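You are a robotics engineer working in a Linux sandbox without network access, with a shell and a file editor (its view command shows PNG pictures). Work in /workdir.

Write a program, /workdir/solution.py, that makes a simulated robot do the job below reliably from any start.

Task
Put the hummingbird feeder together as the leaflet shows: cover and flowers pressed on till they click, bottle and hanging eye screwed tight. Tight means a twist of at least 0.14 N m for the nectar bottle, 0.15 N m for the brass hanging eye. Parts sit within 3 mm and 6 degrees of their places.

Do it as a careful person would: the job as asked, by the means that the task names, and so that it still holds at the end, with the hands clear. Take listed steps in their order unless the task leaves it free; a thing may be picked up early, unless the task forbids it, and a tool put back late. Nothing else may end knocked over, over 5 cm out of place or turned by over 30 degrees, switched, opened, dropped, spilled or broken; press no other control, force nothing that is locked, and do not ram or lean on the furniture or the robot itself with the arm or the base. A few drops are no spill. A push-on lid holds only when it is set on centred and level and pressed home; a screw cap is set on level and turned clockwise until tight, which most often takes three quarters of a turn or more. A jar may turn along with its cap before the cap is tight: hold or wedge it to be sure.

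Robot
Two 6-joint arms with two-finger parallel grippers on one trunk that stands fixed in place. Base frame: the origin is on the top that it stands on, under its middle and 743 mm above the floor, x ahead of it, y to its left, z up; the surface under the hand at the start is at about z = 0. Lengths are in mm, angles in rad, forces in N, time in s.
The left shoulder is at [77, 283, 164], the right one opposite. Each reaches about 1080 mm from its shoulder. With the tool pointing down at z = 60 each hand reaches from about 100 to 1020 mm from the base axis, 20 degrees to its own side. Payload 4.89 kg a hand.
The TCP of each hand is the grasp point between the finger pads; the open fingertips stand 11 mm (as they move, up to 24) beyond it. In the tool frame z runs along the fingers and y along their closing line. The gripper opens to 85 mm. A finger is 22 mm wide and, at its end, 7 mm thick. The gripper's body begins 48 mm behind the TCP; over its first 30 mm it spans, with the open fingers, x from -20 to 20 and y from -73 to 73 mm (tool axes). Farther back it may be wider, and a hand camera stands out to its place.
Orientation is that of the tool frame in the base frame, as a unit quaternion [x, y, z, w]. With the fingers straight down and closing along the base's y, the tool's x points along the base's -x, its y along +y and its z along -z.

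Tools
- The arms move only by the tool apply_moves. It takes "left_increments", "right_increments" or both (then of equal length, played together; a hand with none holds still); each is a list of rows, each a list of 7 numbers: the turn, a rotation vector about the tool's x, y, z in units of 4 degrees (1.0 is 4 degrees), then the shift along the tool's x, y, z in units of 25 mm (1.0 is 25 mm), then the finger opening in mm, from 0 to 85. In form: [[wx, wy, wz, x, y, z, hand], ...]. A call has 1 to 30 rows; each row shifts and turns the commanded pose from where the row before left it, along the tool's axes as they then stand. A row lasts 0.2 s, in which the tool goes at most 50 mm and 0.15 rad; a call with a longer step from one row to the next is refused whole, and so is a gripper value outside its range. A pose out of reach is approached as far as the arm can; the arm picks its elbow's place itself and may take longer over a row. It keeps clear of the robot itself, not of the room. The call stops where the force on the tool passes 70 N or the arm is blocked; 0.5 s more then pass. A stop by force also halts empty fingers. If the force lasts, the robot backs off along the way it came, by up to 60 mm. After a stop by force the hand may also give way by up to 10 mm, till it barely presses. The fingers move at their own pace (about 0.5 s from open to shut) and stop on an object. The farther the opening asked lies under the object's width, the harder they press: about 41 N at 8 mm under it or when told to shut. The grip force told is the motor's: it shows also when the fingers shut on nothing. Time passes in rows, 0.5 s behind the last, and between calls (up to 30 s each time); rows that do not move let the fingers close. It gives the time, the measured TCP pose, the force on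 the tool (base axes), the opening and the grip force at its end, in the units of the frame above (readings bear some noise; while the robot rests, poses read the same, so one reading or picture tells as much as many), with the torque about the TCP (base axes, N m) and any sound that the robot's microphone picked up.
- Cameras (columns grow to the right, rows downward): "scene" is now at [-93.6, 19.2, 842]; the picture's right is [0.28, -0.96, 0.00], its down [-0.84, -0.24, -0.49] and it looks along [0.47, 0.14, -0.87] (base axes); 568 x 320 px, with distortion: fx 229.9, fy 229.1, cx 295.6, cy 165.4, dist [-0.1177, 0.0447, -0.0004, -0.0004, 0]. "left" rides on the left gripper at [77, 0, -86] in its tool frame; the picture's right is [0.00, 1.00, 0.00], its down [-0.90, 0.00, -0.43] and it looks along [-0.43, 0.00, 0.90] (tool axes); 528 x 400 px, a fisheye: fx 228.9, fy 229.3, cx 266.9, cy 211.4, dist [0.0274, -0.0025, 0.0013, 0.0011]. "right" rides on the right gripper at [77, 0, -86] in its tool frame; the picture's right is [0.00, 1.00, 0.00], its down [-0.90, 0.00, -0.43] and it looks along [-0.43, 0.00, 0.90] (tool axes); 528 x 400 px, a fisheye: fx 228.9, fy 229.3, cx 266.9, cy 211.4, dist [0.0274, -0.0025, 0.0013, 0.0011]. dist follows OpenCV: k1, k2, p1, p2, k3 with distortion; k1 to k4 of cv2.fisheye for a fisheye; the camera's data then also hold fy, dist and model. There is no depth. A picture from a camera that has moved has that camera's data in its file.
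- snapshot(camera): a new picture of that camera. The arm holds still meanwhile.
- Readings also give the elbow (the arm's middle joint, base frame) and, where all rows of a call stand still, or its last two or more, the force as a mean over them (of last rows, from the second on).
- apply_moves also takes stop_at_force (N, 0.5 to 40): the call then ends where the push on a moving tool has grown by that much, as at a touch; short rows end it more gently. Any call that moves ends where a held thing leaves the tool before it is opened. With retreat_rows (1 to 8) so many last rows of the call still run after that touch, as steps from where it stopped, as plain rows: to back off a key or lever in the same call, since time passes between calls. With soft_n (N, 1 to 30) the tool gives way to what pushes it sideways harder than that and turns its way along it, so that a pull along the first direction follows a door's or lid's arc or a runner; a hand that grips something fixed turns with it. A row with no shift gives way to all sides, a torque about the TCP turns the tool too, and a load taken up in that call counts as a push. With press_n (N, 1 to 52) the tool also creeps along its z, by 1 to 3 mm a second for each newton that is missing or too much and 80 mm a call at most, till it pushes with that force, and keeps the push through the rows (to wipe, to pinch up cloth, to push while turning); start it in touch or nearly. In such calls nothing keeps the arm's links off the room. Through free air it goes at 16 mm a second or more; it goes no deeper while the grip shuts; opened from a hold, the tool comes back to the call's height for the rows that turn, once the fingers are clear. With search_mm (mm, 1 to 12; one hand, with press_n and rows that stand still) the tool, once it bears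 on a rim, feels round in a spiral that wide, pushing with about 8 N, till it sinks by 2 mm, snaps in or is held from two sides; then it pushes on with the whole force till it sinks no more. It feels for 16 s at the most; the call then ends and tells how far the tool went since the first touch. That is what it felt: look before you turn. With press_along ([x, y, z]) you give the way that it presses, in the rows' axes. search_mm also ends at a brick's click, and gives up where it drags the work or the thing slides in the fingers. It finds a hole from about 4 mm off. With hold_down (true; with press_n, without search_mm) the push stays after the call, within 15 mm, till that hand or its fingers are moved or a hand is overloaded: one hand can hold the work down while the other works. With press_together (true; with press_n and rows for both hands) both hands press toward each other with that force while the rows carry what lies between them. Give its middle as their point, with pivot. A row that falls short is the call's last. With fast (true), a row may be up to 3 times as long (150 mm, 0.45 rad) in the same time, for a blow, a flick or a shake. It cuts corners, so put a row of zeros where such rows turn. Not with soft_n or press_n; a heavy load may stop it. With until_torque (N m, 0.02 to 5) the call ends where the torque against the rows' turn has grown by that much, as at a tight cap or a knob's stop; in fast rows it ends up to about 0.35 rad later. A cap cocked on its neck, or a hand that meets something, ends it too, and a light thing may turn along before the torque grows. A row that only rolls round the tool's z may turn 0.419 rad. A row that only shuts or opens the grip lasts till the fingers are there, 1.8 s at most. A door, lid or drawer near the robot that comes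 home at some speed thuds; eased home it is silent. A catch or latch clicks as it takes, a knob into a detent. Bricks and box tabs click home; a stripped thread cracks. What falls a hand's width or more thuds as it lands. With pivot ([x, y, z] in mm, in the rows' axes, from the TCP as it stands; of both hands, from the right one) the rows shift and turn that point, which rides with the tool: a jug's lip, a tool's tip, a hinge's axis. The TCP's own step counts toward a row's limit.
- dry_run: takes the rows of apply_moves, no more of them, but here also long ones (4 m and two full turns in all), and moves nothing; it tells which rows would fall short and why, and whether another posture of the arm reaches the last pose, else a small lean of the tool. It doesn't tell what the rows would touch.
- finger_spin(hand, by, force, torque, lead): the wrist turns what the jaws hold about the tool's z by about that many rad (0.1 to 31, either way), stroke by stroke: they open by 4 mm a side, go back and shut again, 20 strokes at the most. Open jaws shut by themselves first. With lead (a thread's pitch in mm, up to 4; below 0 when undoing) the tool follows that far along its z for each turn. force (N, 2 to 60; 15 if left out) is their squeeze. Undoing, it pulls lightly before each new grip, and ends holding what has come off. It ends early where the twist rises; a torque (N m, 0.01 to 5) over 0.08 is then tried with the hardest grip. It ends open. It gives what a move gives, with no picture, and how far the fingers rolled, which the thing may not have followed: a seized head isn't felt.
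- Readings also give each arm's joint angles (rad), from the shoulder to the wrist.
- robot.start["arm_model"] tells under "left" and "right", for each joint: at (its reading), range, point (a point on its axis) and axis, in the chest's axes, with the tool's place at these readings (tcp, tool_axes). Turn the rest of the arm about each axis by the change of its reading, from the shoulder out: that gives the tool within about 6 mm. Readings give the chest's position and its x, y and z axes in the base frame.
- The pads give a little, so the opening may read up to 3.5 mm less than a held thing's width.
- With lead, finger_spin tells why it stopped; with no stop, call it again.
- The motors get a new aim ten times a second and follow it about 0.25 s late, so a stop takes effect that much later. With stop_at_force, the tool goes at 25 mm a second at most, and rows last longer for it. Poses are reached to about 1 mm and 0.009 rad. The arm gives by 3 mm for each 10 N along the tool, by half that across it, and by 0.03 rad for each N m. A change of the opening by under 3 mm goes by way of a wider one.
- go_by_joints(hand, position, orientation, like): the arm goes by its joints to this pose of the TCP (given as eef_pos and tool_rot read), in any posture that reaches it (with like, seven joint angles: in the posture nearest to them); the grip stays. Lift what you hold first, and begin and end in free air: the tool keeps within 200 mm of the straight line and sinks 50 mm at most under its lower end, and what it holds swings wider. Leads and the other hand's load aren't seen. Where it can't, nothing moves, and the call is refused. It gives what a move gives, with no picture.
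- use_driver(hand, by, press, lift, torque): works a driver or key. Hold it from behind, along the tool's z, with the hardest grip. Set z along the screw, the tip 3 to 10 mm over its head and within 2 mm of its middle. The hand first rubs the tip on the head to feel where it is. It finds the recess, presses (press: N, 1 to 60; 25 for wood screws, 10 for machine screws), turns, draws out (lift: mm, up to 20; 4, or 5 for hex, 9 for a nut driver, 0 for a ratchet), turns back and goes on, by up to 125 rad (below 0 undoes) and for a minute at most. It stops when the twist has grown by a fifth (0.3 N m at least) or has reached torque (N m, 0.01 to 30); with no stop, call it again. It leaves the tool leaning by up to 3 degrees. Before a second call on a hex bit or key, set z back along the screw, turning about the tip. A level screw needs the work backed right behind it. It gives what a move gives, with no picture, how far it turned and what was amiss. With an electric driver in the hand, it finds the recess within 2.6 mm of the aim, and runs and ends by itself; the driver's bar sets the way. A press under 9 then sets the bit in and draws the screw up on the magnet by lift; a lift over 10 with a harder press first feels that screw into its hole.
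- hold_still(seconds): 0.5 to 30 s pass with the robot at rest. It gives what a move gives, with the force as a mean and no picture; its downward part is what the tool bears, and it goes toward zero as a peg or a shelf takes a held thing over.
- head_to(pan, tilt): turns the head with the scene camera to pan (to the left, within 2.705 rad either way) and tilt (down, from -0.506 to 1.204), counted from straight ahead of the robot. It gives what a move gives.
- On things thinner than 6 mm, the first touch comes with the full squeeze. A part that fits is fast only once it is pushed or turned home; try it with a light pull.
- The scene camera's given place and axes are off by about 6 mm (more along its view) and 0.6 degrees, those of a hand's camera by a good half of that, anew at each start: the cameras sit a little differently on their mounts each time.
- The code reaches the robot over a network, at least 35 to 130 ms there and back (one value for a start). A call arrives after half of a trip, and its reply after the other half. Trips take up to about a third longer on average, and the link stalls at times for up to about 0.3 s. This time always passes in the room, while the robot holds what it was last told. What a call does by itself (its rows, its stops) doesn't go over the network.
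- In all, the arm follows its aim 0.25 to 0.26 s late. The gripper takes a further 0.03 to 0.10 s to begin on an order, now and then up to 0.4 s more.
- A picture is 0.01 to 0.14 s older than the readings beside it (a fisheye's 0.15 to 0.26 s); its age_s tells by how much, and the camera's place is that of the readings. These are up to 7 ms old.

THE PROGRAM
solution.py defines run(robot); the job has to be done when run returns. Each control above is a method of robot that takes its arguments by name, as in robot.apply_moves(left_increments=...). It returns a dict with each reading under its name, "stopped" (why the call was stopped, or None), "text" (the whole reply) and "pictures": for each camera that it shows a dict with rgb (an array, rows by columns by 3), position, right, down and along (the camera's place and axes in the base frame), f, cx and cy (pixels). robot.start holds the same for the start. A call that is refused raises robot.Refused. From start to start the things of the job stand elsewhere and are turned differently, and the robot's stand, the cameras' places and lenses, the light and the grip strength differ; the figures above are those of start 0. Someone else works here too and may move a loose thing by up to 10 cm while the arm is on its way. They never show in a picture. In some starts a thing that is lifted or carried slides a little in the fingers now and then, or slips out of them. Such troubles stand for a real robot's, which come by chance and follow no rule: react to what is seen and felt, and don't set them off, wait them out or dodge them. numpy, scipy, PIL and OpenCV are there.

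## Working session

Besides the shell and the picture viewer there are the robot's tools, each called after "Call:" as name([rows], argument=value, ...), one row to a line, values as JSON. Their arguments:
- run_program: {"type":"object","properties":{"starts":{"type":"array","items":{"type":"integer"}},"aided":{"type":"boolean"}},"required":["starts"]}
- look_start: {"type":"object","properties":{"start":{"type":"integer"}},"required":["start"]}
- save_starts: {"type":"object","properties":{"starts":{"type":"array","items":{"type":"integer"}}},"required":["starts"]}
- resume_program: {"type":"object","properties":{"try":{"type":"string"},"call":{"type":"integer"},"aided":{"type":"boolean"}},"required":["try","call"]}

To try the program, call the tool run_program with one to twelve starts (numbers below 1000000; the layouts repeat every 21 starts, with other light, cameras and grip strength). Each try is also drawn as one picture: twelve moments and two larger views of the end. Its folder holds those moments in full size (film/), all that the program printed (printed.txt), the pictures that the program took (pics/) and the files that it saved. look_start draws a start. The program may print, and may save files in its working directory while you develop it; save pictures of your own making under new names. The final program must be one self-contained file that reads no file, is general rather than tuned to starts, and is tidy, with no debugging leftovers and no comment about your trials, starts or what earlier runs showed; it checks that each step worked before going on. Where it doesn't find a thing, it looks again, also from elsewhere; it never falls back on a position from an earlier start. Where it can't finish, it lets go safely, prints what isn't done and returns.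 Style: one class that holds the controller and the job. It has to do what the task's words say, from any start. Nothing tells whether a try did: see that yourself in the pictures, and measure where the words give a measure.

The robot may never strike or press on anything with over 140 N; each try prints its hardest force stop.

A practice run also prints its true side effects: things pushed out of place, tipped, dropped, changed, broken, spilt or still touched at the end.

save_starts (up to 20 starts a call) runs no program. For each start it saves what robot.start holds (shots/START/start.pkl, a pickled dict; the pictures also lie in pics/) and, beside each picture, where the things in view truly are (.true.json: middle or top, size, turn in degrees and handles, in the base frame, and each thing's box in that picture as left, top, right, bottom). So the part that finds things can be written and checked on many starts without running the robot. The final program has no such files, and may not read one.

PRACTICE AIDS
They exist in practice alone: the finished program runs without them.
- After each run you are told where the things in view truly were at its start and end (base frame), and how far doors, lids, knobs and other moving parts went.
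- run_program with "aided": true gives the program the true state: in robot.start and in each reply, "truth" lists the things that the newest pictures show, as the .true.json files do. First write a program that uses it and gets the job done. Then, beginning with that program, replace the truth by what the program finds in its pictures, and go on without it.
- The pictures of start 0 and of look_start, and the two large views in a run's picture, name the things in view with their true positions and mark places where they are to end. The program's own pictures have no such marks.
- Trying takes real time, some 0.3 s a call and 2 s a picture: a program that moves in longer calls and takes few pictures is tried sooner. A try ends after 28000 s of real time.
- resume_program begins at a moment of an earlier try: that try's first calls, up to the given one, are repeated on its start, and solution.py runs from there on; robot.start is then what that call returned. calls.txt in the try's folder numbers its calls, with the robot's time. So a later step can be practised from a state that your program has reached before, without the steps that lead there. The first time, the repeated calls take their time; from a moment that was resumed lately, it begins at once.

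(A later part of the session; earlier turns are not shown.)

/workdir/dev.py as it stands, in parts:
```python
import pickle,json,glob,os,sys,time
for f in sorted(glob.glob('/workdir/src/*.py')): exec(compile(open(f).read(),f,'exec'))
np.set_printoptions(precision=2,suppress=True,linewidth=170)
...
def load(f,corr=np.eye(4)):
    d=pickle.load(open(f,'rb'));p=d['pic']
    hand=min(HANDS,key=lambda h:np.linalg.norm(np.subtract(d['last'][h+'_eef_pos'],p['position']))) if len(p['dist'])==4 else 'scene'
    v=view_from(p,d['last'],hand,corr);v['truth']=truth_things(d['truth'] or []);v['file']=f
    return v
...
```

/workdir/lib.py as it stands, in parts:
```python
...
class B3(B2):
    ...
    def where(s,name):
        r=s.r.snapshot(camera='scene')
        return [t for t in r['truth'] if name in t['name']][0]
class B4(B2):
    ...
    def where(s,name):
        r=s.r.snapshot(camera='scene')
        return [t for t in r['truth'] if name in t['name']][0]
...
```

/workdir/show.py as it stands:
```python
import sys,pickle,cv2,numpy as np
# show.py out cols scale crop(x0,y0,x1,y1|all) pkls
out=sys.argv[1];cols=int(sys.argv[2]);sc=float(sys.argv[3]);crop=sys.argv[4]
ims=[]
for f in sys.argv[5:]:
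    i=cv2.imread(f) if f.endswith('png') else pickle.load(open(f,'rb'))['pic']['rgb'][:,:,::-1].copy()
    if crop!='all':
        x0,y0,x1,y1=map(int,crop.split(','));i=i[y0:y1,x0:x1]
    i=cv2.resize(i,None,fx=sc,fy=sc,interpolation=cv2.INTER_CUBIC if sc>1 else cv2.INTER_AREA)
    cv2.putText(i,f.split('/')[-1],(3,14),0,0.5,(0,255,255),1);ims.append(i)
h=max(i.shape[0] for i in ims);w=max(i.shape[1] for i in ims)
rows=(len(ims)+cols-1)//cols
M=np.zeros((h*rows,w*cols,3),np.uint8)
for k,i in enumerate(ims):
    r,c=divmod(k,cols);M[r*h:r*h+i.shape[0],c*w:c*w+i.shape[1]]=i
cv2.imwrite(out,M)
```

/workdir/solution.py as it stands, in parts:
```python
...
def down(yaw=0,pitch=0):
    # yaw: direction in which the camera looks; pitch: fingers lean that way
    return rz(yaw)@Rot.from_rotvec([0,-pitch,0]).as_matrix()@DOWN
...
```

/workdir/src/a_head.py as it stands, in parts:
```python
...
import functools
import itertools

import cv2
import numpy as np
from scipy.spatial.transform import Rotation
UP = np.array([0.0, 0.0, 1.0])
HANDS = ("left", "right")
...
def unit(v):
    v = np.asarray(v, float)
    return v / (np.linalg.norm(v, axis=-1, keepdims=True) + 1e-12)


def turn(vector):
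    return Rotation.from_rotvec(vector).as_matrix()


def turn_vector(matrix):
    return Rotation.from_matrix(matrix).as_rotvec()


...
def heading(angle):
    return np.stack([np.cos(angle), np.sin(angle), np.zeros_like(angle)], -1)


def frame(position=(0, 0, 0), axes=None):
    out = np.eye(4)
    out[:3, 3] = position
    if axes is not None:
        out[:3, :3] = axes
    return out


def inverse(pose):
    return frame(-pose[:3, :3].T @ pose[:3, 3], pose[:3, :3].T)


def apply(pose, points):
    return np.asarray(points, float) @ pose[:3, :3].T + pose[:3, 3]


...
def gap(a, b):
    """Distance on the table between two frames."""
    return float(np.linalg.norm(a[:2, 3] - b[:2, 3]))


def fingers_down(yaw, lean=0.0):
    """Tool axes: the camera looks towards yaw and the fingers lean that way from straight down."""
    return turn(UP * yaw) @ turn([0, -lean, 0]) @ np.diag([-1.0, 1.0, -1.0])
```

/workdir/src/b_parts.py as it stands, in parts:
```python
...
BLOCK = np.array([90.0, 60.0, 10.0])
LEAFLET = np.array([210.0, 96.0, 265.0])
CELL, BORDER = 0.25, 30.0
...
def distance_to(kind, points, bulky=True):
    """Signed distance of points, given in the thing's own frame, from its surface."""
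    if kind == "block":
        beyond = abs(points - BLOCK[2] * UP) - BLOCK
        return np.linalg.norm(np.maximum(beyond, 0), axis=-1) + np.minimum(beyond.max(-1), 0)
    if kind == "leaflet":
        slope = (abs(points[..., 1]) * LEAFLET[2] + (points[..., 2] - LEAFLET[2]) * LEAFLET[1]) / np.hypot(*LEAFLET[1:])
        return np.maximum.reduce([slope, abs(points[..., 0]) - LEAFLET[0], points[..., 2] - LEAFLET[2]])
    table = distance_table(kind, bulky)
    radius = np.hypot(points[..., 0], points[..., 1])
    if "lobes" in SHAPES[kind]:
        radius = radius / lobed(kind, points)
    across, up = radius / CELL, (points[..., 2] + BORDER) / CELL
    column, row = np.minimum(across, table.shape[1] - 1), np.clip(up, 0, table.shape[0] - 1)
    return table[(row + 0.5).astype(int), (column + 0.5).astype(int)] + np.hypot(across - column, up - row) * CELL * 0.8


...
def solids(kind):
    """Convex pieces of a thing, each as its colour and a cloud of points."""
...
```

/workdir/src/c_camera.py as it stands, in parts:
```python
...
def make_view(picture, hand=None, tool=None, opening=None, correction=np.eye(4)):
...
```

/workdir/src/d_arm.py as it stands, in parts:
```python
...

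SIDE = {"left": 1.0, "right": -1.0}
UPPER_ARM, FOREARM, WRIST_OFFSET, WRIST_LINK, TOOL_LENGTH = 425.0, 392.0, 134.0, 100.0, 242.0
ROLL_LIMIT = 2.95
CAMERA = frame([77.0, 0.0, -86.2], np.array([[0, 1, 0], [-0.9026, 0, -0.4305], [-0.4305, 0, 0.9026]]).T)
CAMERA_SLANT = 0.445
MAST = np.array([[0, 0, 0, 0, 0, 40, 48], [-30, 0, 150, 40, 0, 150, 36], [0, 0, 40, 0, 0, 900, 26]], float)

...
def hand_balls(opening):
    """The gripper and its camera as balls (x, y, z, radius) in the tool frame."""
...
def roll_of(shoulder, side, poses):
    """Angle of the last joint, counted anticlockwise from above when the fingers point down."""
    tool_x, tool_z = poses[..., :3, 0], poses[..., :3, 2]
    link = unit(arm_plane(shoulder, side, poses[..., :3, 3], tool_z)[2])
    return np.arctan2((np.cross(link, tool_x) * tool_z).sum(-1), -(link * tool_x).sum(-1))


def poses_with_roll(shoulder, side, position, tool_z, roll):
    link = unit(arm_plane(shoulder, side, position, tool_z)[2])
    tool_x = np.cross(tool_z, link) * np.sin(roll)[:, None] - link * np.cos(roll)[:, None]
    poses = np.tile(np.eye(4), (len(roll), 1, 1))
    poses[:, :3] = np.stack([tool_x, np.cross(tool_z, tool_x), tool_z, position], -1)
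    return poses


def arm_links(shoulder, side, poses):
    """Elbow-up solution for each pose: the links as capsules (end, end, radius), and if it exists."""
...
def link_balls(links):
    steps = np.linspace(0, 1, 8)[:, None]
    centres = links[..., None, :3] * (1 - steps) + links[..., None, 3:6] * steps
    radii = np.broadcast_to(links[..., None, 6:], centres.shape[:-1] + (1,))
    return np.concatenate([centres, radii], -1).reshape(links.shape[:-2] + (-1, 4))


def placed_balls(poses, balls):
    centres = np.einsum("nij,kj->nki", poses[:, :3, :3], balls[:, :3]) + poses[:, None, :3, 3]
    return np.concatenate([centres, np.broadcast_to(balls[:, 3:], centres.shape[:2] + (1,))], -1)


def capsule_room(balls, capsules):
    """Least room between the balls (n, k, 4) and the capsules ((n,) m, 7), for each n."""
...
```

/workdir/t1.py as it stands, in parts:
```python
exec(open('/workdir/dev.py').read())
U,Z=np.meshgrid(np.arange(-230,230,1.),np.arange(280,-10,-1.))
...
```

```bash
cd /workdir
python3 - <<'E'
import re
p='/workdir/src/d_arm.py';s=open(p).read()
s=s.replace('MAST = np.array([[0, 0, 0, 0, 0, 40, 48], [-30, 0, 150, 40, 0, 150, 36], [0, 0, 40, 0, 0, 900, 26]], float)',
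'MAST = np.array([[0, 0, -20, 0, 0, 20, 48], [-95, 0, 100, 60, 0, 100, 30], [0, 0, 100, -160, 0, 840, 20]], float)')
s+='''

def straight(start, end, step=20.0, swing=0.12):
    """Poses along the straight way between two frames, the first left out."""
    shift, rotation = end[:3, 3] - start[:3, 3], turn_vector(end[:3, :3] @ start[:3, :3].T)
    count = int(max(np.linalg.norm(shift) / step, np.linalg.norm(rotation) / swing)) + 1
    return np.array([frame(start[:3, 3] + shift * part, turn(rotation * part) @ start[:3, :3])
                     for part in np.arange(1, count + 1) / count])


def swept(shoulder, side, corners, step):
    """Poses along legs that are even in radius, bearing, height, roll and lean, eased at each corner."""
    def poses_at(rows):
        position = shoulder * [1, 1, 0] + rows[:, :1] * heading(rows[:, 1]) + rows[:, 2:3] * UP
        return poses_with_roll(shoulder, side, position, unit(rows[:, 4:]), rows[:, 3])

    legs = [corners[:1]]
    for a, b in zip(corners[:-1], corners[1:]):
        trial = poses_at(np.linspace(a, b, 9))
        shifts = np.linalg.norm(np.diff(trial[:, :3, 3], axis=0), axis=1)
        swings = Rotation.from_matrix(trial[1:, :3, :3] @ trial[:-1, :3, :3].transpose(0, 2, 1)).magnitude()
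        length = 8 * max(shifts.max() / step, swings.max() / 0.125)
        if length > 0.01:
            pace = np.array([0.3, 0.6] + [1.0] * int(max(np.ceil(length - 1.8), 0)) + [0.6, 0.3, 0.0])
            legs.append(a + np.cumsum(pace)[:, None] / pace.sum() * (b - a))
    return poses_at(np.vstack(legs))


def routes(shoulder, side, start, goal, step):
    """Ways between two poses, the shortest first: direct, over a height, and drawn in or out."""
    ends = []
    for pose in (start, goal):
        reach = pose[:3, 3] - shoulder
        ends.append([np.hypot(*reach[:2]), np.arctan2(reach[1], reach[0]), pose[2, 3], roll_of(shoulder, side, pose),
                     *pose[:3, 2]])
    a, b = np.array(ends)
    yield swept(shoulder, side, np.array([a, b]), step)
    top = max(a[2], b[2])
    for radius, height in itertools.product((None, a[0], b[0], 300, 480, 600), top + np.array([0, 40, 90, 160, 260, 360])):
        corners = np.array([a, a, a, b, b, b])
        corners[1:5, 2] = height
        if radius:
            corners[2:4, 0] = radius
        yield swept(shoulder, side, corners, step)
'''
open(p,'w').write(s)
p='/workdir/src/b_parts.py';s=open(p).read()
s=s.replace('''        slope = (abs(points[..., 1]) * LEAFLET[2] + (points[..., 2] - LEAFLET[2]) * LEAFLET[1]) / np.hypot(*LEAFLET[1:])
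        return np.maximum.reduce([slope, abs(points[..., 0]) - LEAFLET[0], points[..., 2] - LEAFLET[2]])''',
'''        face = (LEAFLET_SLOPE * points[..., 2] - LEAFLET[1] - points[..., 1]) / np.hypot(1, LEAFLET_SLOPE)
        return np.maximum(face, (abs(points) - LEAFLET).max(-1))''')
s=s.replace("LEAFLET = np.array([210.0, 96.0, 265.0])","LEAFLET, LEAFLET_SLOPE = np.array([210.0, 96.5, 265.0]), 0.53")
open(p,'w').write(s)
p='/workdir/src/a_head.py';s=open(p).read()
s=s.replace("import itertools\n","import itertools\nimport re\nfrom types import SimpleNamespace\n")
open(p,'w').write(s)
p='/workdir/dev.py';s=open(p).read()
s=s.replace("for f in sorted(glob.glob('/workdir/src/*.py')): exec(compile(open(f).read(),f,'exec'))","open('/workdir/v/all.py','w').write(''.join(open(f).read() for f in sorted(glob.glob('/workdir/src/*.py'))));exec(compile(open('/workdir/v/all.py').read(),'/workdir/v/all.py','exec'))")
open(p,'w').write(s)
E
cat > src/g1_motion.py <<'E'


# ---------------------------------------------------------------- the job

class FeederJob:
    """Drives the robot and puts the feeder together, one arm at a time."""

    def __init__(self, robot):
        self.robot, self.reading = robot, robot.start
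        self.shoulder = {hand: np.add(robot.start["chest position"], robot.start["arm_model"][hand]["point"][0])
                         for hand in HANDS}
        self.command = dict.fromkeys(HANDS, 85.0)
        self.correction = dict.fromkeys(HANDS + ("scene",), np.eye(4))
        self.calibrated = set()
        self.things = []
        self.held = None
        self.sounds = []

    # ------------------------------------------------------------ readings and plain moves

    def call(self, control, **arguments):
        self.reading = getattr(self.robot, control)(**arguments)
        for line in re.findall(r"heard: (.*)", self.reading["text"]):
            self.sounds += re.findall(r"[a-z]+", line)

    def tool(self, hand):
        return frame(self.reading[hand + "_eef_pos"], Rotation.from_quat(self.reading[hand + "_tool_rot"]).as_matrix())

    def width(self, hand):
        return self.reading[hand + "_opening"]

    def play(self, hand, poses, **options):
        """Goes through these poses, a row for each. Tells whether the move was stopped."""
        for first in range(0, len(poses), 30):
            before, rows = self.tool(hand), []
            if first and np.linalg.norm((poses[first - 1] - before)[:3, 3]) > 6:
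                before = poses[first - 1]
            for pose in poses[first:first + 30]:
                step, before = inverse(before) @ pose, pose
                rows.append([*map(float, turn_vector(step[:3, :3]) / np.radians(4)), *map(float, step[:3, 3] / 25),
                             float(self.command[hand])])
            self.call("apply_moves", **{hand + "_increments": rows}, **options)
            if self.reading["stopped"]:
                return True
        return False

    def move(self, hand, pose, step=20.0, **options):
        return self.play(hand, [*straight(self.tool(hand), pose, step), pose], **options)

    def settle(self, hand, pose, within=0.6):
        """Corrects the hand until its measured pose is the one asked for."""
        for _ in range(4):
            error = inverse(self.tool(hand)) @ pose
            if np.linalg.norm(error[:3, 3]) < within and np.linalg.norm(turn_vector(error[:3, :3])) < 0.012 * within / 0.6:
                return
            self.move(hand, pose, 10.0)

    def fingers(self, hand, opening):
        self.command[hand] = float(np.clip(opening, 0, 85))
        self.call("apply_moves", **{hand + "_increments": [[0.0] * 6 + [self.command[hand]]]})

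    # ------------------------------------------------------------ keeping clear

    def of_kind(self, kind):
        return [thing for thing in self.things if thing.kind == kind]

    def bulk(self, hand, opening=None):
        """The hand and what it holds, as balls in the tool frame."""
        balls = hand_balls(min(self.width(hand), 85) if opening is None else opening)
        if self.held and self.held.hand == hand:
            points = apply(self.held.in_hand, np.vstack([cloud[::3] for _, cloud in solids(self.held.kind)]))
            balls = np.vstack([balls, np.column_stack([points, np.zeros(len(points))])])
        return balls

    def room_from_things(self, balls, ignore=()):
        """Least distance of each set of balls from the table and the things on it."""
        room = (balls[..., 2] - balls[..., 3]).min(-1)
        for thing in self.things:
            if thing is not self.held and thing not in ignore:
                distance = distance_to(thing.kind, apply(inverse(thing.pose), balls[..., :3])) - balls[..., 3]
                room = np.minimum(room, distance.min(-1) - (8 if thing.kind == "leaflet" else 0))
        return room

    def room_for_arm(self, hand, poses, balls):
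        """What is left of the margins that the arm keeps from itself, the mast, the things and the wall."""
        links, exists = arm_links(self.shoulder[hand], SIDE[hand], poses)
        arm, tool = link_balls(links[:, 2:]), placed_balls(poses, balls)
        wrist = np.concatenate([link_balls(links[:, 5:]), tool], 1)
        whole = np.concatenate([arm, tool], 1)
        rooms = [np.where(exists, 1e3, -1e3), capsule_room(wrist, links[:, :3]) - 36, capsule_room(whole, MAST) - 34,
                 capsule_room(tool, links[:, 3:5]) - 30, self.room_from_things(arm[:, 16:]) - 20]
        for leaflet in self.of_kind("leaflet"):
            local, base = (apply(inverse(leaflet.pose), points) for points in (whole[..., :3], self.shoulder[hand]))
            wall = base[1] + 72 if base[1] > -130 else 120 + 0.33 * abs(local[..., 0])
            rooms.append((wall - local[..., 1] - whole[..., 3]).min(-1))
        return np.min(rooms, axis=0)

    def room(self, hand, poses, margin=18.0, opening=None, ignore=()):
        balls = self.bulk(hand, opening)
        return np.minimum(self.room_for_arm(hand, poses, balls),
                          self.room_from_things(placed_balls(poses, balls), ignore) - margin)

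    def capsules(self, hand, pose):
        """An arm with its hand, as capsules."""
        balls = placed_balls(pose[None], np.array([[0, 0, -20, 62], [0, 0, -75, 76], [75, 0, -100, 28]], float))[0]
        links = arm_links(self.shoulder[hand], SIDE[hand], pose[None])[0][0]
        return np.vstack([links, np.column_stack([balls[:, :3], balls])])

    def room_from_other(self, hand, poses, other_pose):
        links = arm_links(self.shoulder[hand], SIDE[hand], poses)[0]
        balls = np.concatenate([link_balls(links[:, 2:]), placed_balls(poses, self.bulk(hand)[::2])], 1)
        return capsule_room(balls, self.capsules(OTHER[hand], other_pose)) - 38

    def parking(self, hand):
        """High poses in which an arm may wait, the nearest first."""
        bearings = SIDE[hand] * np.array([0.0, -0.45, 0.4, 0.85, 1.3] if self.of_kind("leaflet") else [0.0, -0.45])
        position = self.shoulder[hand] * [1, 1, 0] + PARKING_RADIUS * heading(bearings) + PARKING_HEIGHT * UP
        poses = poses_with_roll(self.shoulder[hand], SIDE[hand], position, np.tile(-UP, (len(bearings), 1)), 0 * bearings)
        poses = poses[self.room(hand, poses) >= 0]
        return sorted(poses, key=lambda pose: gap(pose, self.tool(hand))) or [self.tool(hand)]

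    def workable(self, hand, poses, margin=18.0, opening=None, ignore=()):
        """Room at these poses, given that the other arm may be parked wherever it suits."""
        room = self.room(hand, poses, margin, opening, ignore)
        good = room >= 0
        if good.any():
            apart = np.max([self.room_from_other(hand, poses[good], pose) for pose in self.parking(OTHER[hand])], axis=0)
            room[good] = np.where(apart < 0, apart, room[good])
        return room

    def route(self, hand, goal, other_pose):
        """The first way to the goal that is clear, or at least no tighter than its ends are."""
        step = 25.0 if self.held and self.held.hand == hand else 40.0
        for poses in routes(self.shoulder[hand], SIDE[hand], self.tool(hand), goal, step):
            room = np.minimum(self.room(hand, poses), self.room_from_other(hand, poses, other_pose))
            from_ends = np.linalg.norm(poses[:, None, :3, 3] - poses[[0, -1], :3, 3], axis=-1)
            if (room >= np.minimum(room[[0, -1]] - 1.5 + 0.1 * from_ends, 0).min(1)).all():
                return poses[1:]
        return None

    def travel(self, hand, goal, then=()):
        """Goes to a pose in free air. The other arm is parked where it also leaves room for the poses that follow."""
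        other = OTHER[hand]
        for waiting in self.parking(other):
            if self.room_from_other(hand, np.array([goal, *then]), waiting).min() < 0:
                continue
            way = self.route(hand, goal, waiting)
            parked = np.linalg.norm((waiting - self.tool(other))[:3, 3]) < 15
            way_out = [] if parked or way is None else self.route(other, waiting, self.tool(hand))
            if way is not None and way_out is not None:
                self.follow(other, way_out)
                return self.follow(hand, way)
        raise RuntimeError(f"the {hand} arm finds no clear way")

    def follow(self, hand, way):
        if len(way) and (self.play(hand, way) or np.linalg.norm((way[-1] - self.tool(hand))[:3, 3]) > 15):
            raise RuntimeError(f"the {hand} arm was held up on its way")
        if len(way) > 1 and np.linalg.norm((way[-1] - self.tool(hand))[:3, 3]) > 5:
            self.move(hand, way[-1])
E
sed -i 's/^ROLL_LIMIT = 2.95/ROLL_LIMIT, PARKING_RADIUS, PARKING_HEIGHT = 2.95, 490.0, 540.0/; s/^SIDE = {"left": 1.0, "right": -1.0}/SIDE, OTHER = {"left": 1.0, "right": -1.0}, {"left": "right", "right": "left"}/' src/d_arm.py
cat > t2.py <<'E'
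exec(open('/workdir/dev.py').read())
st=pickle.load(open('shots/15/start.pkl','rb'))
j=FeederJob(SimpleNamespace(start=st))
for h in HANDS:
    P=j.parking(h);print(h,[p[:3,3] for p in P])
    L,ex=arm_links(j.shoulder[h],SIDE[h],np.array(P));print(L[:,3,3:6],ex)
    t=time.time();w=j.route(h,P[0],j.tool(OTHER[h]));print(len(w),time.time()-t)
for s in range(40):
    st=pickle.load(open(f'shots/{s}/start.pkl','rb'));j=FeederJob(SimpleNamespace(start=st))
    print(s,j.shoulder['left'],[round(j.room(h,j.tool(h)[None])[0]) for h in HANDS],round(j.room_from_other('left',j.tool('left')[None],j.tool('right'))[0]),end=' | ' if s%3<2 else '\n')
E
python3 t2.py
```

```text
left [array([550., 420., 540.]), array([501.22, 206.87, 540.  ])]
[[ 89.64 428.43 587.78]
 [ 90.36 414.7  587.78]] [ True  True]
11 0.011047601699829102
right [array([ 501.22, -206.87,  540.  ]), array([ 550., -420.,  540.])]
[[  90.36 -414.7   587.78]
 [  89.64 -428.43  587.78]] [ True  True]
11 0.009739875793457031
0 [ 60.2 420.1 164.1] [92, 99] 271 | 1 [ 59.8 420.1 163.9] [72, 99] 338 | 2 [ 60.  420.  164.1] [77, 99] 280
3 [ 59.9 419.8 164. ] [80, 99] 346 | 4 [ 60.  420.1 164. ] [99, 92] 301 | 5 [ 59.9 420.  164.1] [80, 99] 345
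6 [ 59.9 420.1 164.1] [74, 99] 288 | 7 [ 60.  419.9 164.1] [93, 99] 305 | 8 [ 60.1 420.  164.1] [99, 95] 277
9 [ 60.  420.1 164. ] [88, 99] 261 | 10 [ 59.9 420.1 164. ] [78, 99] 339 | 11 [ 60.  420.  163.9] [81, 99] 389
12 [ 60.1 419.8 163.9] [79, 99] 280 | 13 [ 60.1 419.8 164.1] [78, 99] 325 | 14 [ 59.9 420.  164. ] [72, 99] 196
15 [ 60.  420.  163.9] [93, 99] 380 | 16 [ 60.1 420.1 164. ] [85, 99] 209 | 17 [ 59.9 419.9 164.1] [88, 99] 326
18 [ 60.  419.9 164.1] [86, 99] 335 | 19 [ 59.9 419.9 164. ] [78, 99] 319 | 20 [ 60.1 420.1 163.9] [79, 99] 324
21 [ 59.8 419.7 163.8] [94, 99] 272 | 22 [ 60.  419.9 163.9] [74, 99] 328 | 23 [ 60.  420.  163.9] [80, 99] 272
24 [ 60.  420.1 164.1] [82, 99] 320 | 25 [ 60.  420.  164.1] [98, 97] 360 | 26 [ 59.9 420.2 164.2] [92, 99] 252
27 [ 60.  420.1 164.1] [76, 99] 220 | 28 [ 60.1 419.8 164. ] [98, 99] 302 | 29 [ 59.9 420.  163.9] [99, 96] 296
30 [ 60.  420.2 164.2] [88, 99] 196 | 31 [ 60.  420.1 164.1] [78, 99] 375 | 32 [ 60.  419.9 163.9] [85, 99] 314
33 [ 59.8 419.8 164. ] [73, 99] 294 | 34 [ 60.  420.1 164.1] [74, 99] 450 | 35 [ 59.9 420.  164.1] [77, 99] 278
36 [ 59.8 419.8 164. ] [93, 99] 258 | 37 [ 60.  419.9 164.1] [85, 99] 292 | 38 [ 60.1 420.  164.1] [93, 99] 263
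39 [ 60.  420.2 163.9] [78, 99] 304 | 
```

```bash
cd /workdir; cat >> src/d_arm.py <<'E'


def view_poses(target, distance, slant):
    """Tool poses all round a point, with the hand's camera aimed at it, slant from straight down."""
    all_axes = [fingers_down(yaw, slant - CAMERA_SLANT) for yaw in np.arange(24) * np.pi / 12]
    return np.array([frame(target - axes @ (distance * CAMERA[:3, 2] + CAMERA[:3, 3]), axes) for axes in all_axes])
E
cat > src/g2_seeing.py <<'E'

    # ------------------------------------------------------------ seeing

    def look(self, camera):
        picture = self.robot.snapshot(camera=camera)["pictures"][camera]
        if camera == "scene":
            view = make_view(picture, correction=self.correction[camera])
        else:
            view = make_view(picture, camera, self.tool(camera), self.width(camera), self.correction[camera])
        view["robot"] = np.vstack([MAST[:2]] + [self.capsules(hand, self.tool(hand))[:8 if hand == camera else None]
                                                for hand in HANDS])
        return view

    def look_at(self, hand, thing, height, distance, slant, roll=None):
        """Takes a picture of a thing, from the side that leaves the wrist nearest to this roll."""
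        shoulder, target = self.shoulder[hand], thing.pose[:3, 3] + height * UP
        roll = roll_of(shoulder, SIDE[hand], self.tool(hand)) if roll is None else roll
        others = [other for other in self.things if gap(other.pose, thing.pose) > 12 and other is not self.held]
        for farther, flatter in ((0, 1), (50, 1), (50, 0.7), (140, 1), (140, 0.6), (260, 0.7)):
            poses = view_poses(target, distance + farther, slant * flatter)
            poses = poses[self.workable(hand, poses) >= 0]
            blocked = [hidden(target, (pose @ CAMERA)[:3, 3], others, slack=7.0) for pose in poses]
            cost = abs(roll_of(shoulder, SIDE[hand], poses) - roll) + 2.5 * np.array(blocked)
            for pose in poses[np.argsort(cost)[:4]]:
                if self.travel(hand, pose):
                    return self.look(hand)
        raise RuntimeError(f"the {hand} hand gets no view of the {thing.kind}")
E
python3 - <<'E'
p='/workdir/src/g1_motion.py';s=open(p).read()
s=s.replace('''        """Goes to a pose in free air. The other arm is parked where it also leaves room for the poses that follow."""''','''        """Goes to a pose in free air, if there is a way. The other arm is parked clear of the poses that follow, too."""''')
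s=s.replace('''                return self.follow(hand, way)
        raise RuntimeError(f"the {hand} arm finds no clear way")''','''                self.follow(hand, way)
                return True
        return False''')
open(p,'w').write(s)
E
cat > src/e_vision.py <<'E'


def hidden(points, camera, things, robot=None, slack=-0.7):
    """Which points lie behind one of these things, or behind the robot, as seen from the camera."""
    points = np.asarray(points, float)
    span = camera - points
    reach = np.minimum(SIGHT_STEPS / np.linalg.norm(span, axis=-1, keepdims=True), 0.9)
    ray = points[..., None, :] + reach[..., None] * span[..., None, :]
    blocked = np.zeros(points.shape[:-1], bool)
    for thing in things:
        blocked |= (distance_to(thing.kind, apply(inverse(thing.pose), ray), False) < slack).any(-1)
    if robot is not None:
        balls = np.concatenate([ray, 0 * ray[..., :1]], -1).reshape(-1, len(SIGHT_STEPS), 4)
        blocked |= capsule_room(balls[:, 14:], robot).reshape(blocked.shape) < 8
    return blocked


SIGHT_STEPS = np.concatenate([np.geomspace(2, 60, 16), np.arange(75, 300, 15), np.arange(300, 800, 40)])
E
cat > build.sh <<'E'
#!/bin/bash
# build.sh [tail.py]: solution.py from src (+ a development tail)
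cd /workdir; cat src/*.py > solution.py; for t in "$@"; do cat $t >> solution.py; done
E
chmod +x build.sh
cat > x1.py <<'E'

import pickle
SURVEY=[("right",540,-280,-1.2),("right",400,-50,0.0),("left",440,90,0.0),("left",540,560,-1.57)]
HEIGHT=dict(dish=30,cover=27,flower=21,bottle=192,roof=35,cup=28,eye=45,block=20,leaflet=265)
class Dev(FeederJob):
    n=0;tag='';seen={}
    def look(self,c):
        r=self.robot.snapshot(camera=c);Dev.n+=1
        for t in r['truth']: Dev.seen[(t['name'],tuple(np.round(t['centre'],-1)))]=t
        pickle.dump({'pic':r['pictures'][c],'last':{k:v for k,v in self.reading.items() if k!='pictures'},'truth':r['truth']},open(f'{Dev.n:02d}_{self.tag}_{c}.pkl','wb'))
def run(robot):
    j=Dev(robot);j.tag='survey'
    for h in HANDS:
        j.follow(h,j.route(h,j.parking(h)[0],j.tool(OTHER[h])))
    j.look('scene')
    for h,x,y,yaw in SURVEY:
        print(j.travel(h,frame([x,y,350],fingers_down(yaw))),end=' ');j.look(h)
    print(j.travel('right',frame([130,-140,350],fingers_down(2.2))));j.look('right')
    pickle.dump(list(Dev.seen.values()),open('all.pk','wb'))
    for i,t in enumerate(Dev.seen.values()):
        k=t['name'].split()[-1];c=t['centre']
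        j.things.append(SimpleNamespace(name=i,kind=k,tilt=t['tilt'],pose=frame([c[0],c[1],0],turn(UP*np.radians(t['yaw'])))))
    fl=sorted(j.of_kind('flower'),key=lambda t:-t.tilt)
    todo=fl[:2]+j.of_kind('eye')+j.of_kind(['bottle','cup','roof','cover'][int(j.of_kind('dish')[0].pose[0,3])%4])
    for t in todo:
        h='left' if t.pose[1,3]>250 and t.pose[0,3]>280 and j.of_kind('leaflet')[0].pose[0,3]>0 else 'right'
        j.tag=t.kind;H=HEIGHT[t.kind]
        try:
            j.look_at(h,t,H/2,170+H/2+(40 if t.kind in('roof','cover') else 0),0.85,0.0);j.look_at(h,t,H/2,175+H/2,0.445,1.2)
        except RuntimeError as e: print(t.kind,t.pose[:2,3],e)
    print(j.reading['t'])
E
./build.sh x1.py; python3 -c "import ast;ast.parse(open('solution.py').read())"
```

```text
(no output)
```

Call:
run_program(starts=[4,7,15], aided=true)

```text
start 4: the program ran to its end; ended at 72 s after 33 calls; force stops 0; side effects: none; picture: runs/020_start4/film.png
truly, at the start (base frame, mm): nectar dish middle [238.0, 35.0, 15.0], turned -87.0 degrees; copper rain roof middle [211.0, 450.0, 18.0], turned 171.0 degrees; ant moat cup middle [317.0, 315.0, 14.0], turned -141.0 degrees; feeder cover middle [159.0, 260.0, 14.0], turned -102.0 degrees; feeding flower middle [124.0, -293.0, 10.0], turned -153.0 degrees; feeding flower middle [98.0, -183.0, 10.0], turned -146.0 degrees; feeding flower middle [95.0, -50.0, 10.0], turned -170.0 degrees; feeding flower middle [78.0, -208.0, 10.0], turned -102.0 degrees; nectar bottle middle [410.0, -139.0, 96.0], turned -172.0 degrees; brass hanging eye middle [310.0, 205.0, 23.0], turned -93.0 degrees; leaflet middle [504.0, 352.0, 133.0], turned -86.0 degrees
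truly, at the end (base frame, mm): nectar dish middle [238.0, 35.0, 15.0], turned -87.0 degrees; copper rain roof middle [211.0, 450.0, 18.0], turned 171.0 degrees; ant moat cup middle [317.0, 315.0, 14.0], turned -141.0 degrees; feeder cover middle [159.0, 260.0, 14.0], turned -102.0 degrees; feeding flower middle [95.0, -50.0, 10.0], turned -170.0 degrees; nectar bottle middle [410.0, -139.0, 96.0], turned -172.0 degrees; brass hanging eye middle [310.0, 205.0, 23.0], turned -93.0 degrees; leaflet middle [504.0, 352.0, 133.0], turned -86.0 degrees
True True True True True
71.6

start 7: the program ran to its end; ended at 64 s after 32 calls; force stops 0; side effects: none; picture: runs/020_start7/film.png
truly, at the start (base frame, mm): nectar dish middle [306.0, 135.0, 15.0], turned -90.0 degrees; copper rain roof middle [287.0, 653.0, 18.0], turned -161.0 degrees; ant moat cup middle [109.0, 294.0, 14.0], turned 174.0 degrees; feeder cover middle [327.0, 356.0, 14.0], turned -4.0 degrees; feeding flower middle [287.0, -183.0, 10.0], turned 178.0 degrees; feeding flower middle [389.0, -67.0, 12.0], turned 56.0 degrees; feeding flower middle [380.0, -156.0, 9.0], turned 31.0 degrees; feeding flower middle [425.0, 9.0, 10.0], turned -106.0 degrees; nectar bottle middle [186.0, -37.0, 96.0], turned -21.0 degrees; brass hanging eye middle [351.0, 499.0, 23.0], turned 60.0 degrees; leaflet middle [564.0, 377.0, 133.0], turned -77.0 degrees; drying block middle [305.0, -65.0, 10.0], turned -90.0 degrees
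truly, at the end (base frame, mm): nectar dish middle [306.0, 135.0, 15.0], turned -90.0 degrees; copper rain roof middle [287.0, 653.0, 18.0], turned -161.0 degrees; ant moat cup middle [109.0, 294.0, 14.0], turned 174.0 degrees; feeder cover middle [327.0, 356.0, 14.0], turned -4.0 degrees; feeding flower middle [287.0, -183.0, 10.0], turned 178.0 degrees; feeding flower middle [389.0, -67.0, 12.0], turned 56.0 degrees; feeding flower middle [380.0, -156.0, 9.0], turned 31.0 degrees; feeding flower middle [425.0, 9.0, 10.0], turned -106.0 degrees; nectar bottle middle [186.0, -37.0, 96.0], turned -21.0 degrees; brass hanging eye middle [351.0, 499.0, 23.0], turned 60.0 degrees; leaflet middle [564.0, 377.0, 133.0], turned -77.0 degrees
True True True True True
64.0

start 15: the program ran to its end; ended at 60 s after 31 calls; force stops 0; side effects: none; picture: runs/020_start15/film.png
truly, at the start (base frame, mm): nectar dish middle [260.0, 30.0, 15.0], turned 142.0 degrees; copper rain roof middle [-163.0, -289.0, 18.0], turned 141.0 degrees; ant moat cup middle [233.0, -179.0, 14.0], turned 33.0 degrees; feeder cover middle [78.0, -121.0, 14.0], turned 45.0 degrees; feeding flower middle [525.0, 138.0, 10.0], turned 15.0 degrees; feeding flower middle [318.0, 206.0, 10.0], turned 98.0 degrees; feeding flower middle [361.0, 252.0, 10.0], turned 118.0 degrees; feeding flower middle [298.0, 274.0, 10.0], turned 75.0 degrees; nectar bottle middle [422.0, -68.0, 96.0], turned 32.0 degrees; brass hanging eye middle [107.0, -11.0, 23.0], turned 148.0 degrees; drying block middle [407.0, 189.0, 10.0], turned 44.0 degrees
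truly, at the end (base frame, mm): nectar dish middle [260.0, 30.0, 15.0], turned 142.0 degrees; copper rain roof middle [-163.0, -289.0, 18.0], turned 141.0 degrees; ant moat cup middle [233.0, -179.0, 14.0], turned 33.0 degrees; feeder cover middle [78.0, -121.0, 14.0], turned 45.0 degrees; feeding flower middle [525.0, 138.0, 10.0], turned 15.0 degrees; feeding flower middle [318.0, 206.0, 10.0], turned 98.0 degrees; feeding flower middle [361.0, 252.0, 10.0], turned 118.0 degrees; feeding flower middle [298.0, 274.0, 10.0], turned 75.0 degrees; nectar bottle middle [422.0, -68.0, 96.0], turned 32.0 degrees; brass hanging eye middle [107.0, -11.0, 23.0], turned 148.0 degrees; drying block middle [407.0, 189.0, 10.0], turned 44.0 degrees
True True True True True
60.4
```

```bash
cd /workdir; python3 show.py v/a.png 4 0.9 all runs/020_start4/0[1-6]*.pkl runs/020_start15/0[1-6]*.pkl; python3 show.py v/b.png 6 2 190,130,340,280 runs/020_start4/{07,08,09,10,11,12}*.pkl runs/020_start7/{07,08,09,10,11,12}*.pkl runs/020_start15/{07,08,09,10,11,12}*.pkl; ls runs/020_start4/pics | head -3;  ls runs/020_start4/pics | wc -l
```

```text
000_left.json
000_left.png
000_right.json
34
```

View /workdir/v/a.png

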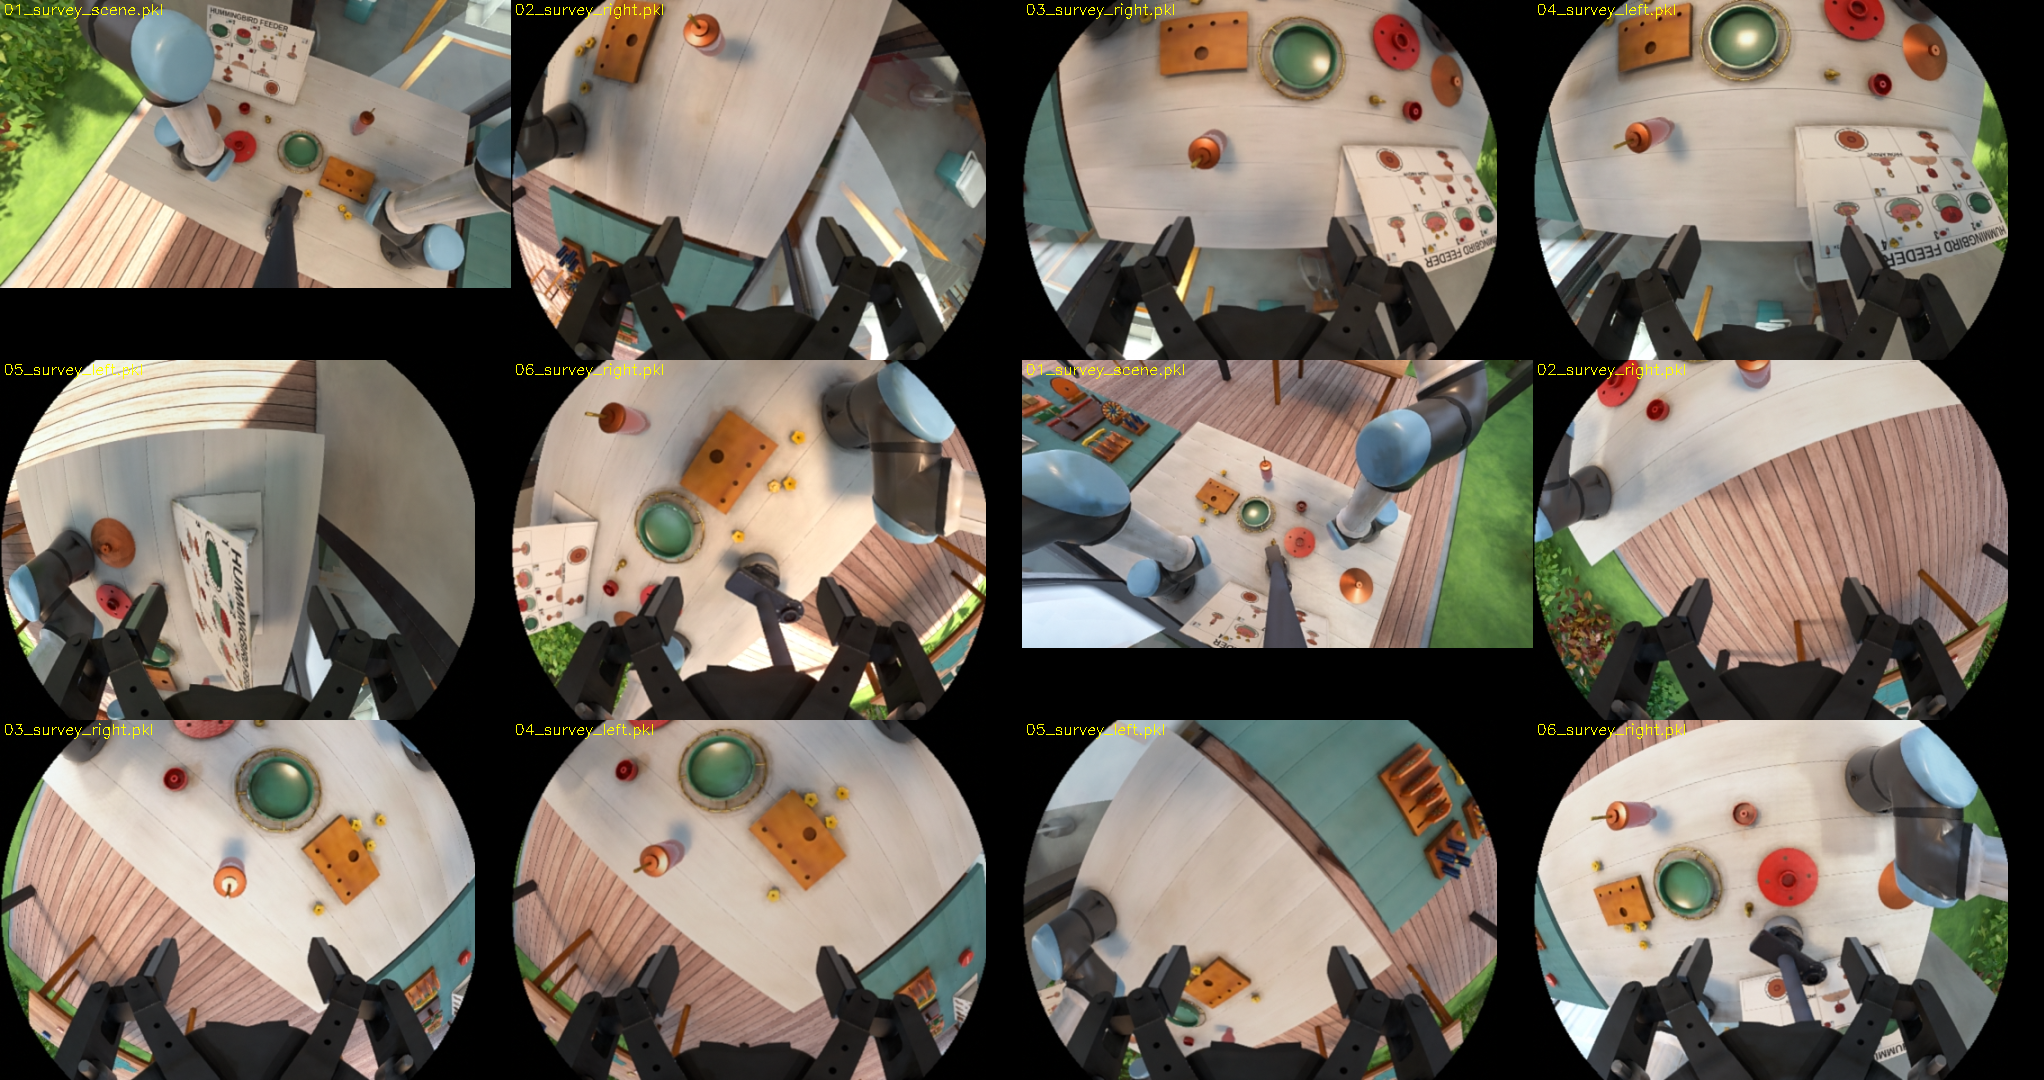

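View /workdir/v/b.png

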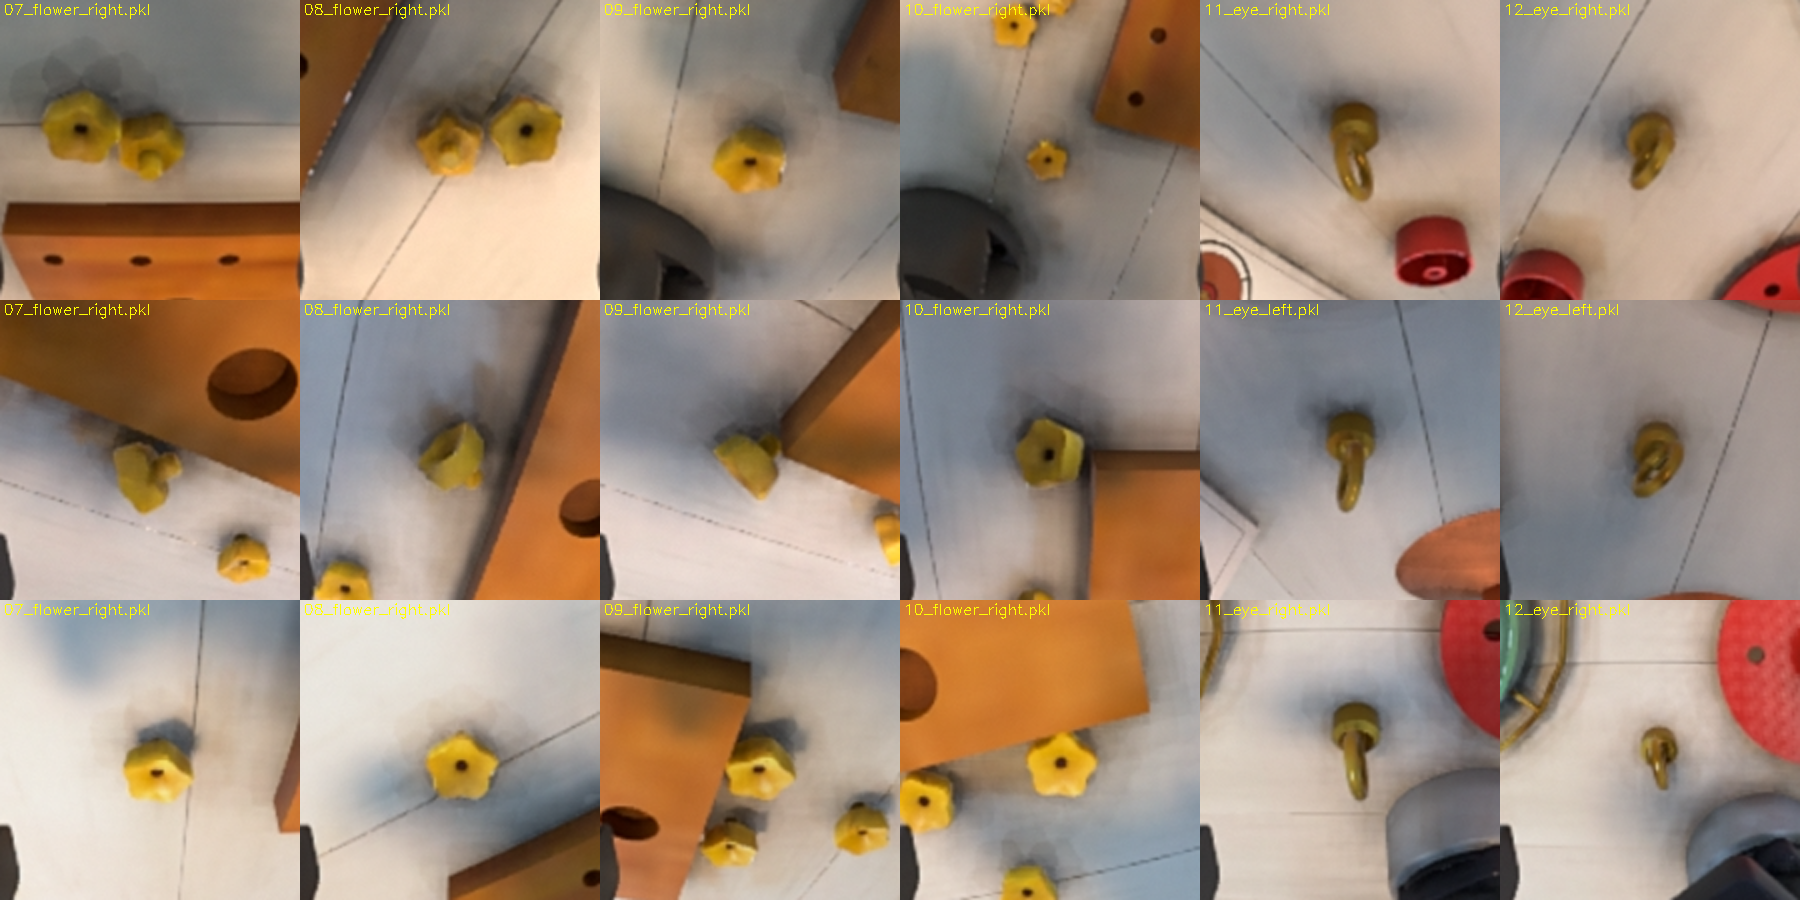

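```bash
cd /workdir; python3 - <<'E'
s=open('x1.py').read()
a=s.index("    j.look('scene')");b=s.index("    fl=sorted")
s=s[:a]+'''    j.look('scene')
    for h,x,y,yaw,lean in [('right',430,-200,0.2,-.2),('right',420,60,0.3,-.2),('right',130,-150,2.0,-.1)]:
        print(j.travel(h,frame([x,y,365],fingers_down(yaw,lean))),end=' ');j.look(h)
    def know():
      j.things=[]
      for i,t in enumerate(Dev.seen.values()):
        k=t['name'].split()[-1];c=t['centre']
        j.things.append(SimpleNamespace(name=i,kind=k,tilt=t['tilt'],pose=frame([c[0],c[1],0],turn(UP*np.radians(t['yaw'])))))
    know()
    for h,x,y,yaw,lean in [('left',420,230,-.2,-.2),('left',420,560,0.,-.2)]:
        ok=j.travel(h,frame([x,y,365],fingers_down(yaw,lean))) if j.room(h,frame([x,y,365],fingers_down(yaw,lean))[None])[0]>=0 else None
        print(ok,end=' ')
        if ok:j.look(h)
    know();pickle.dump(list(Dev.seen.values()),open('all.pk','wb'))
'''+s[b:].replace("fl[:2]","fl[:1]")
open('x1.py','w').write(s)
E
./build.sh x1.py
```

```text
(no output)
```

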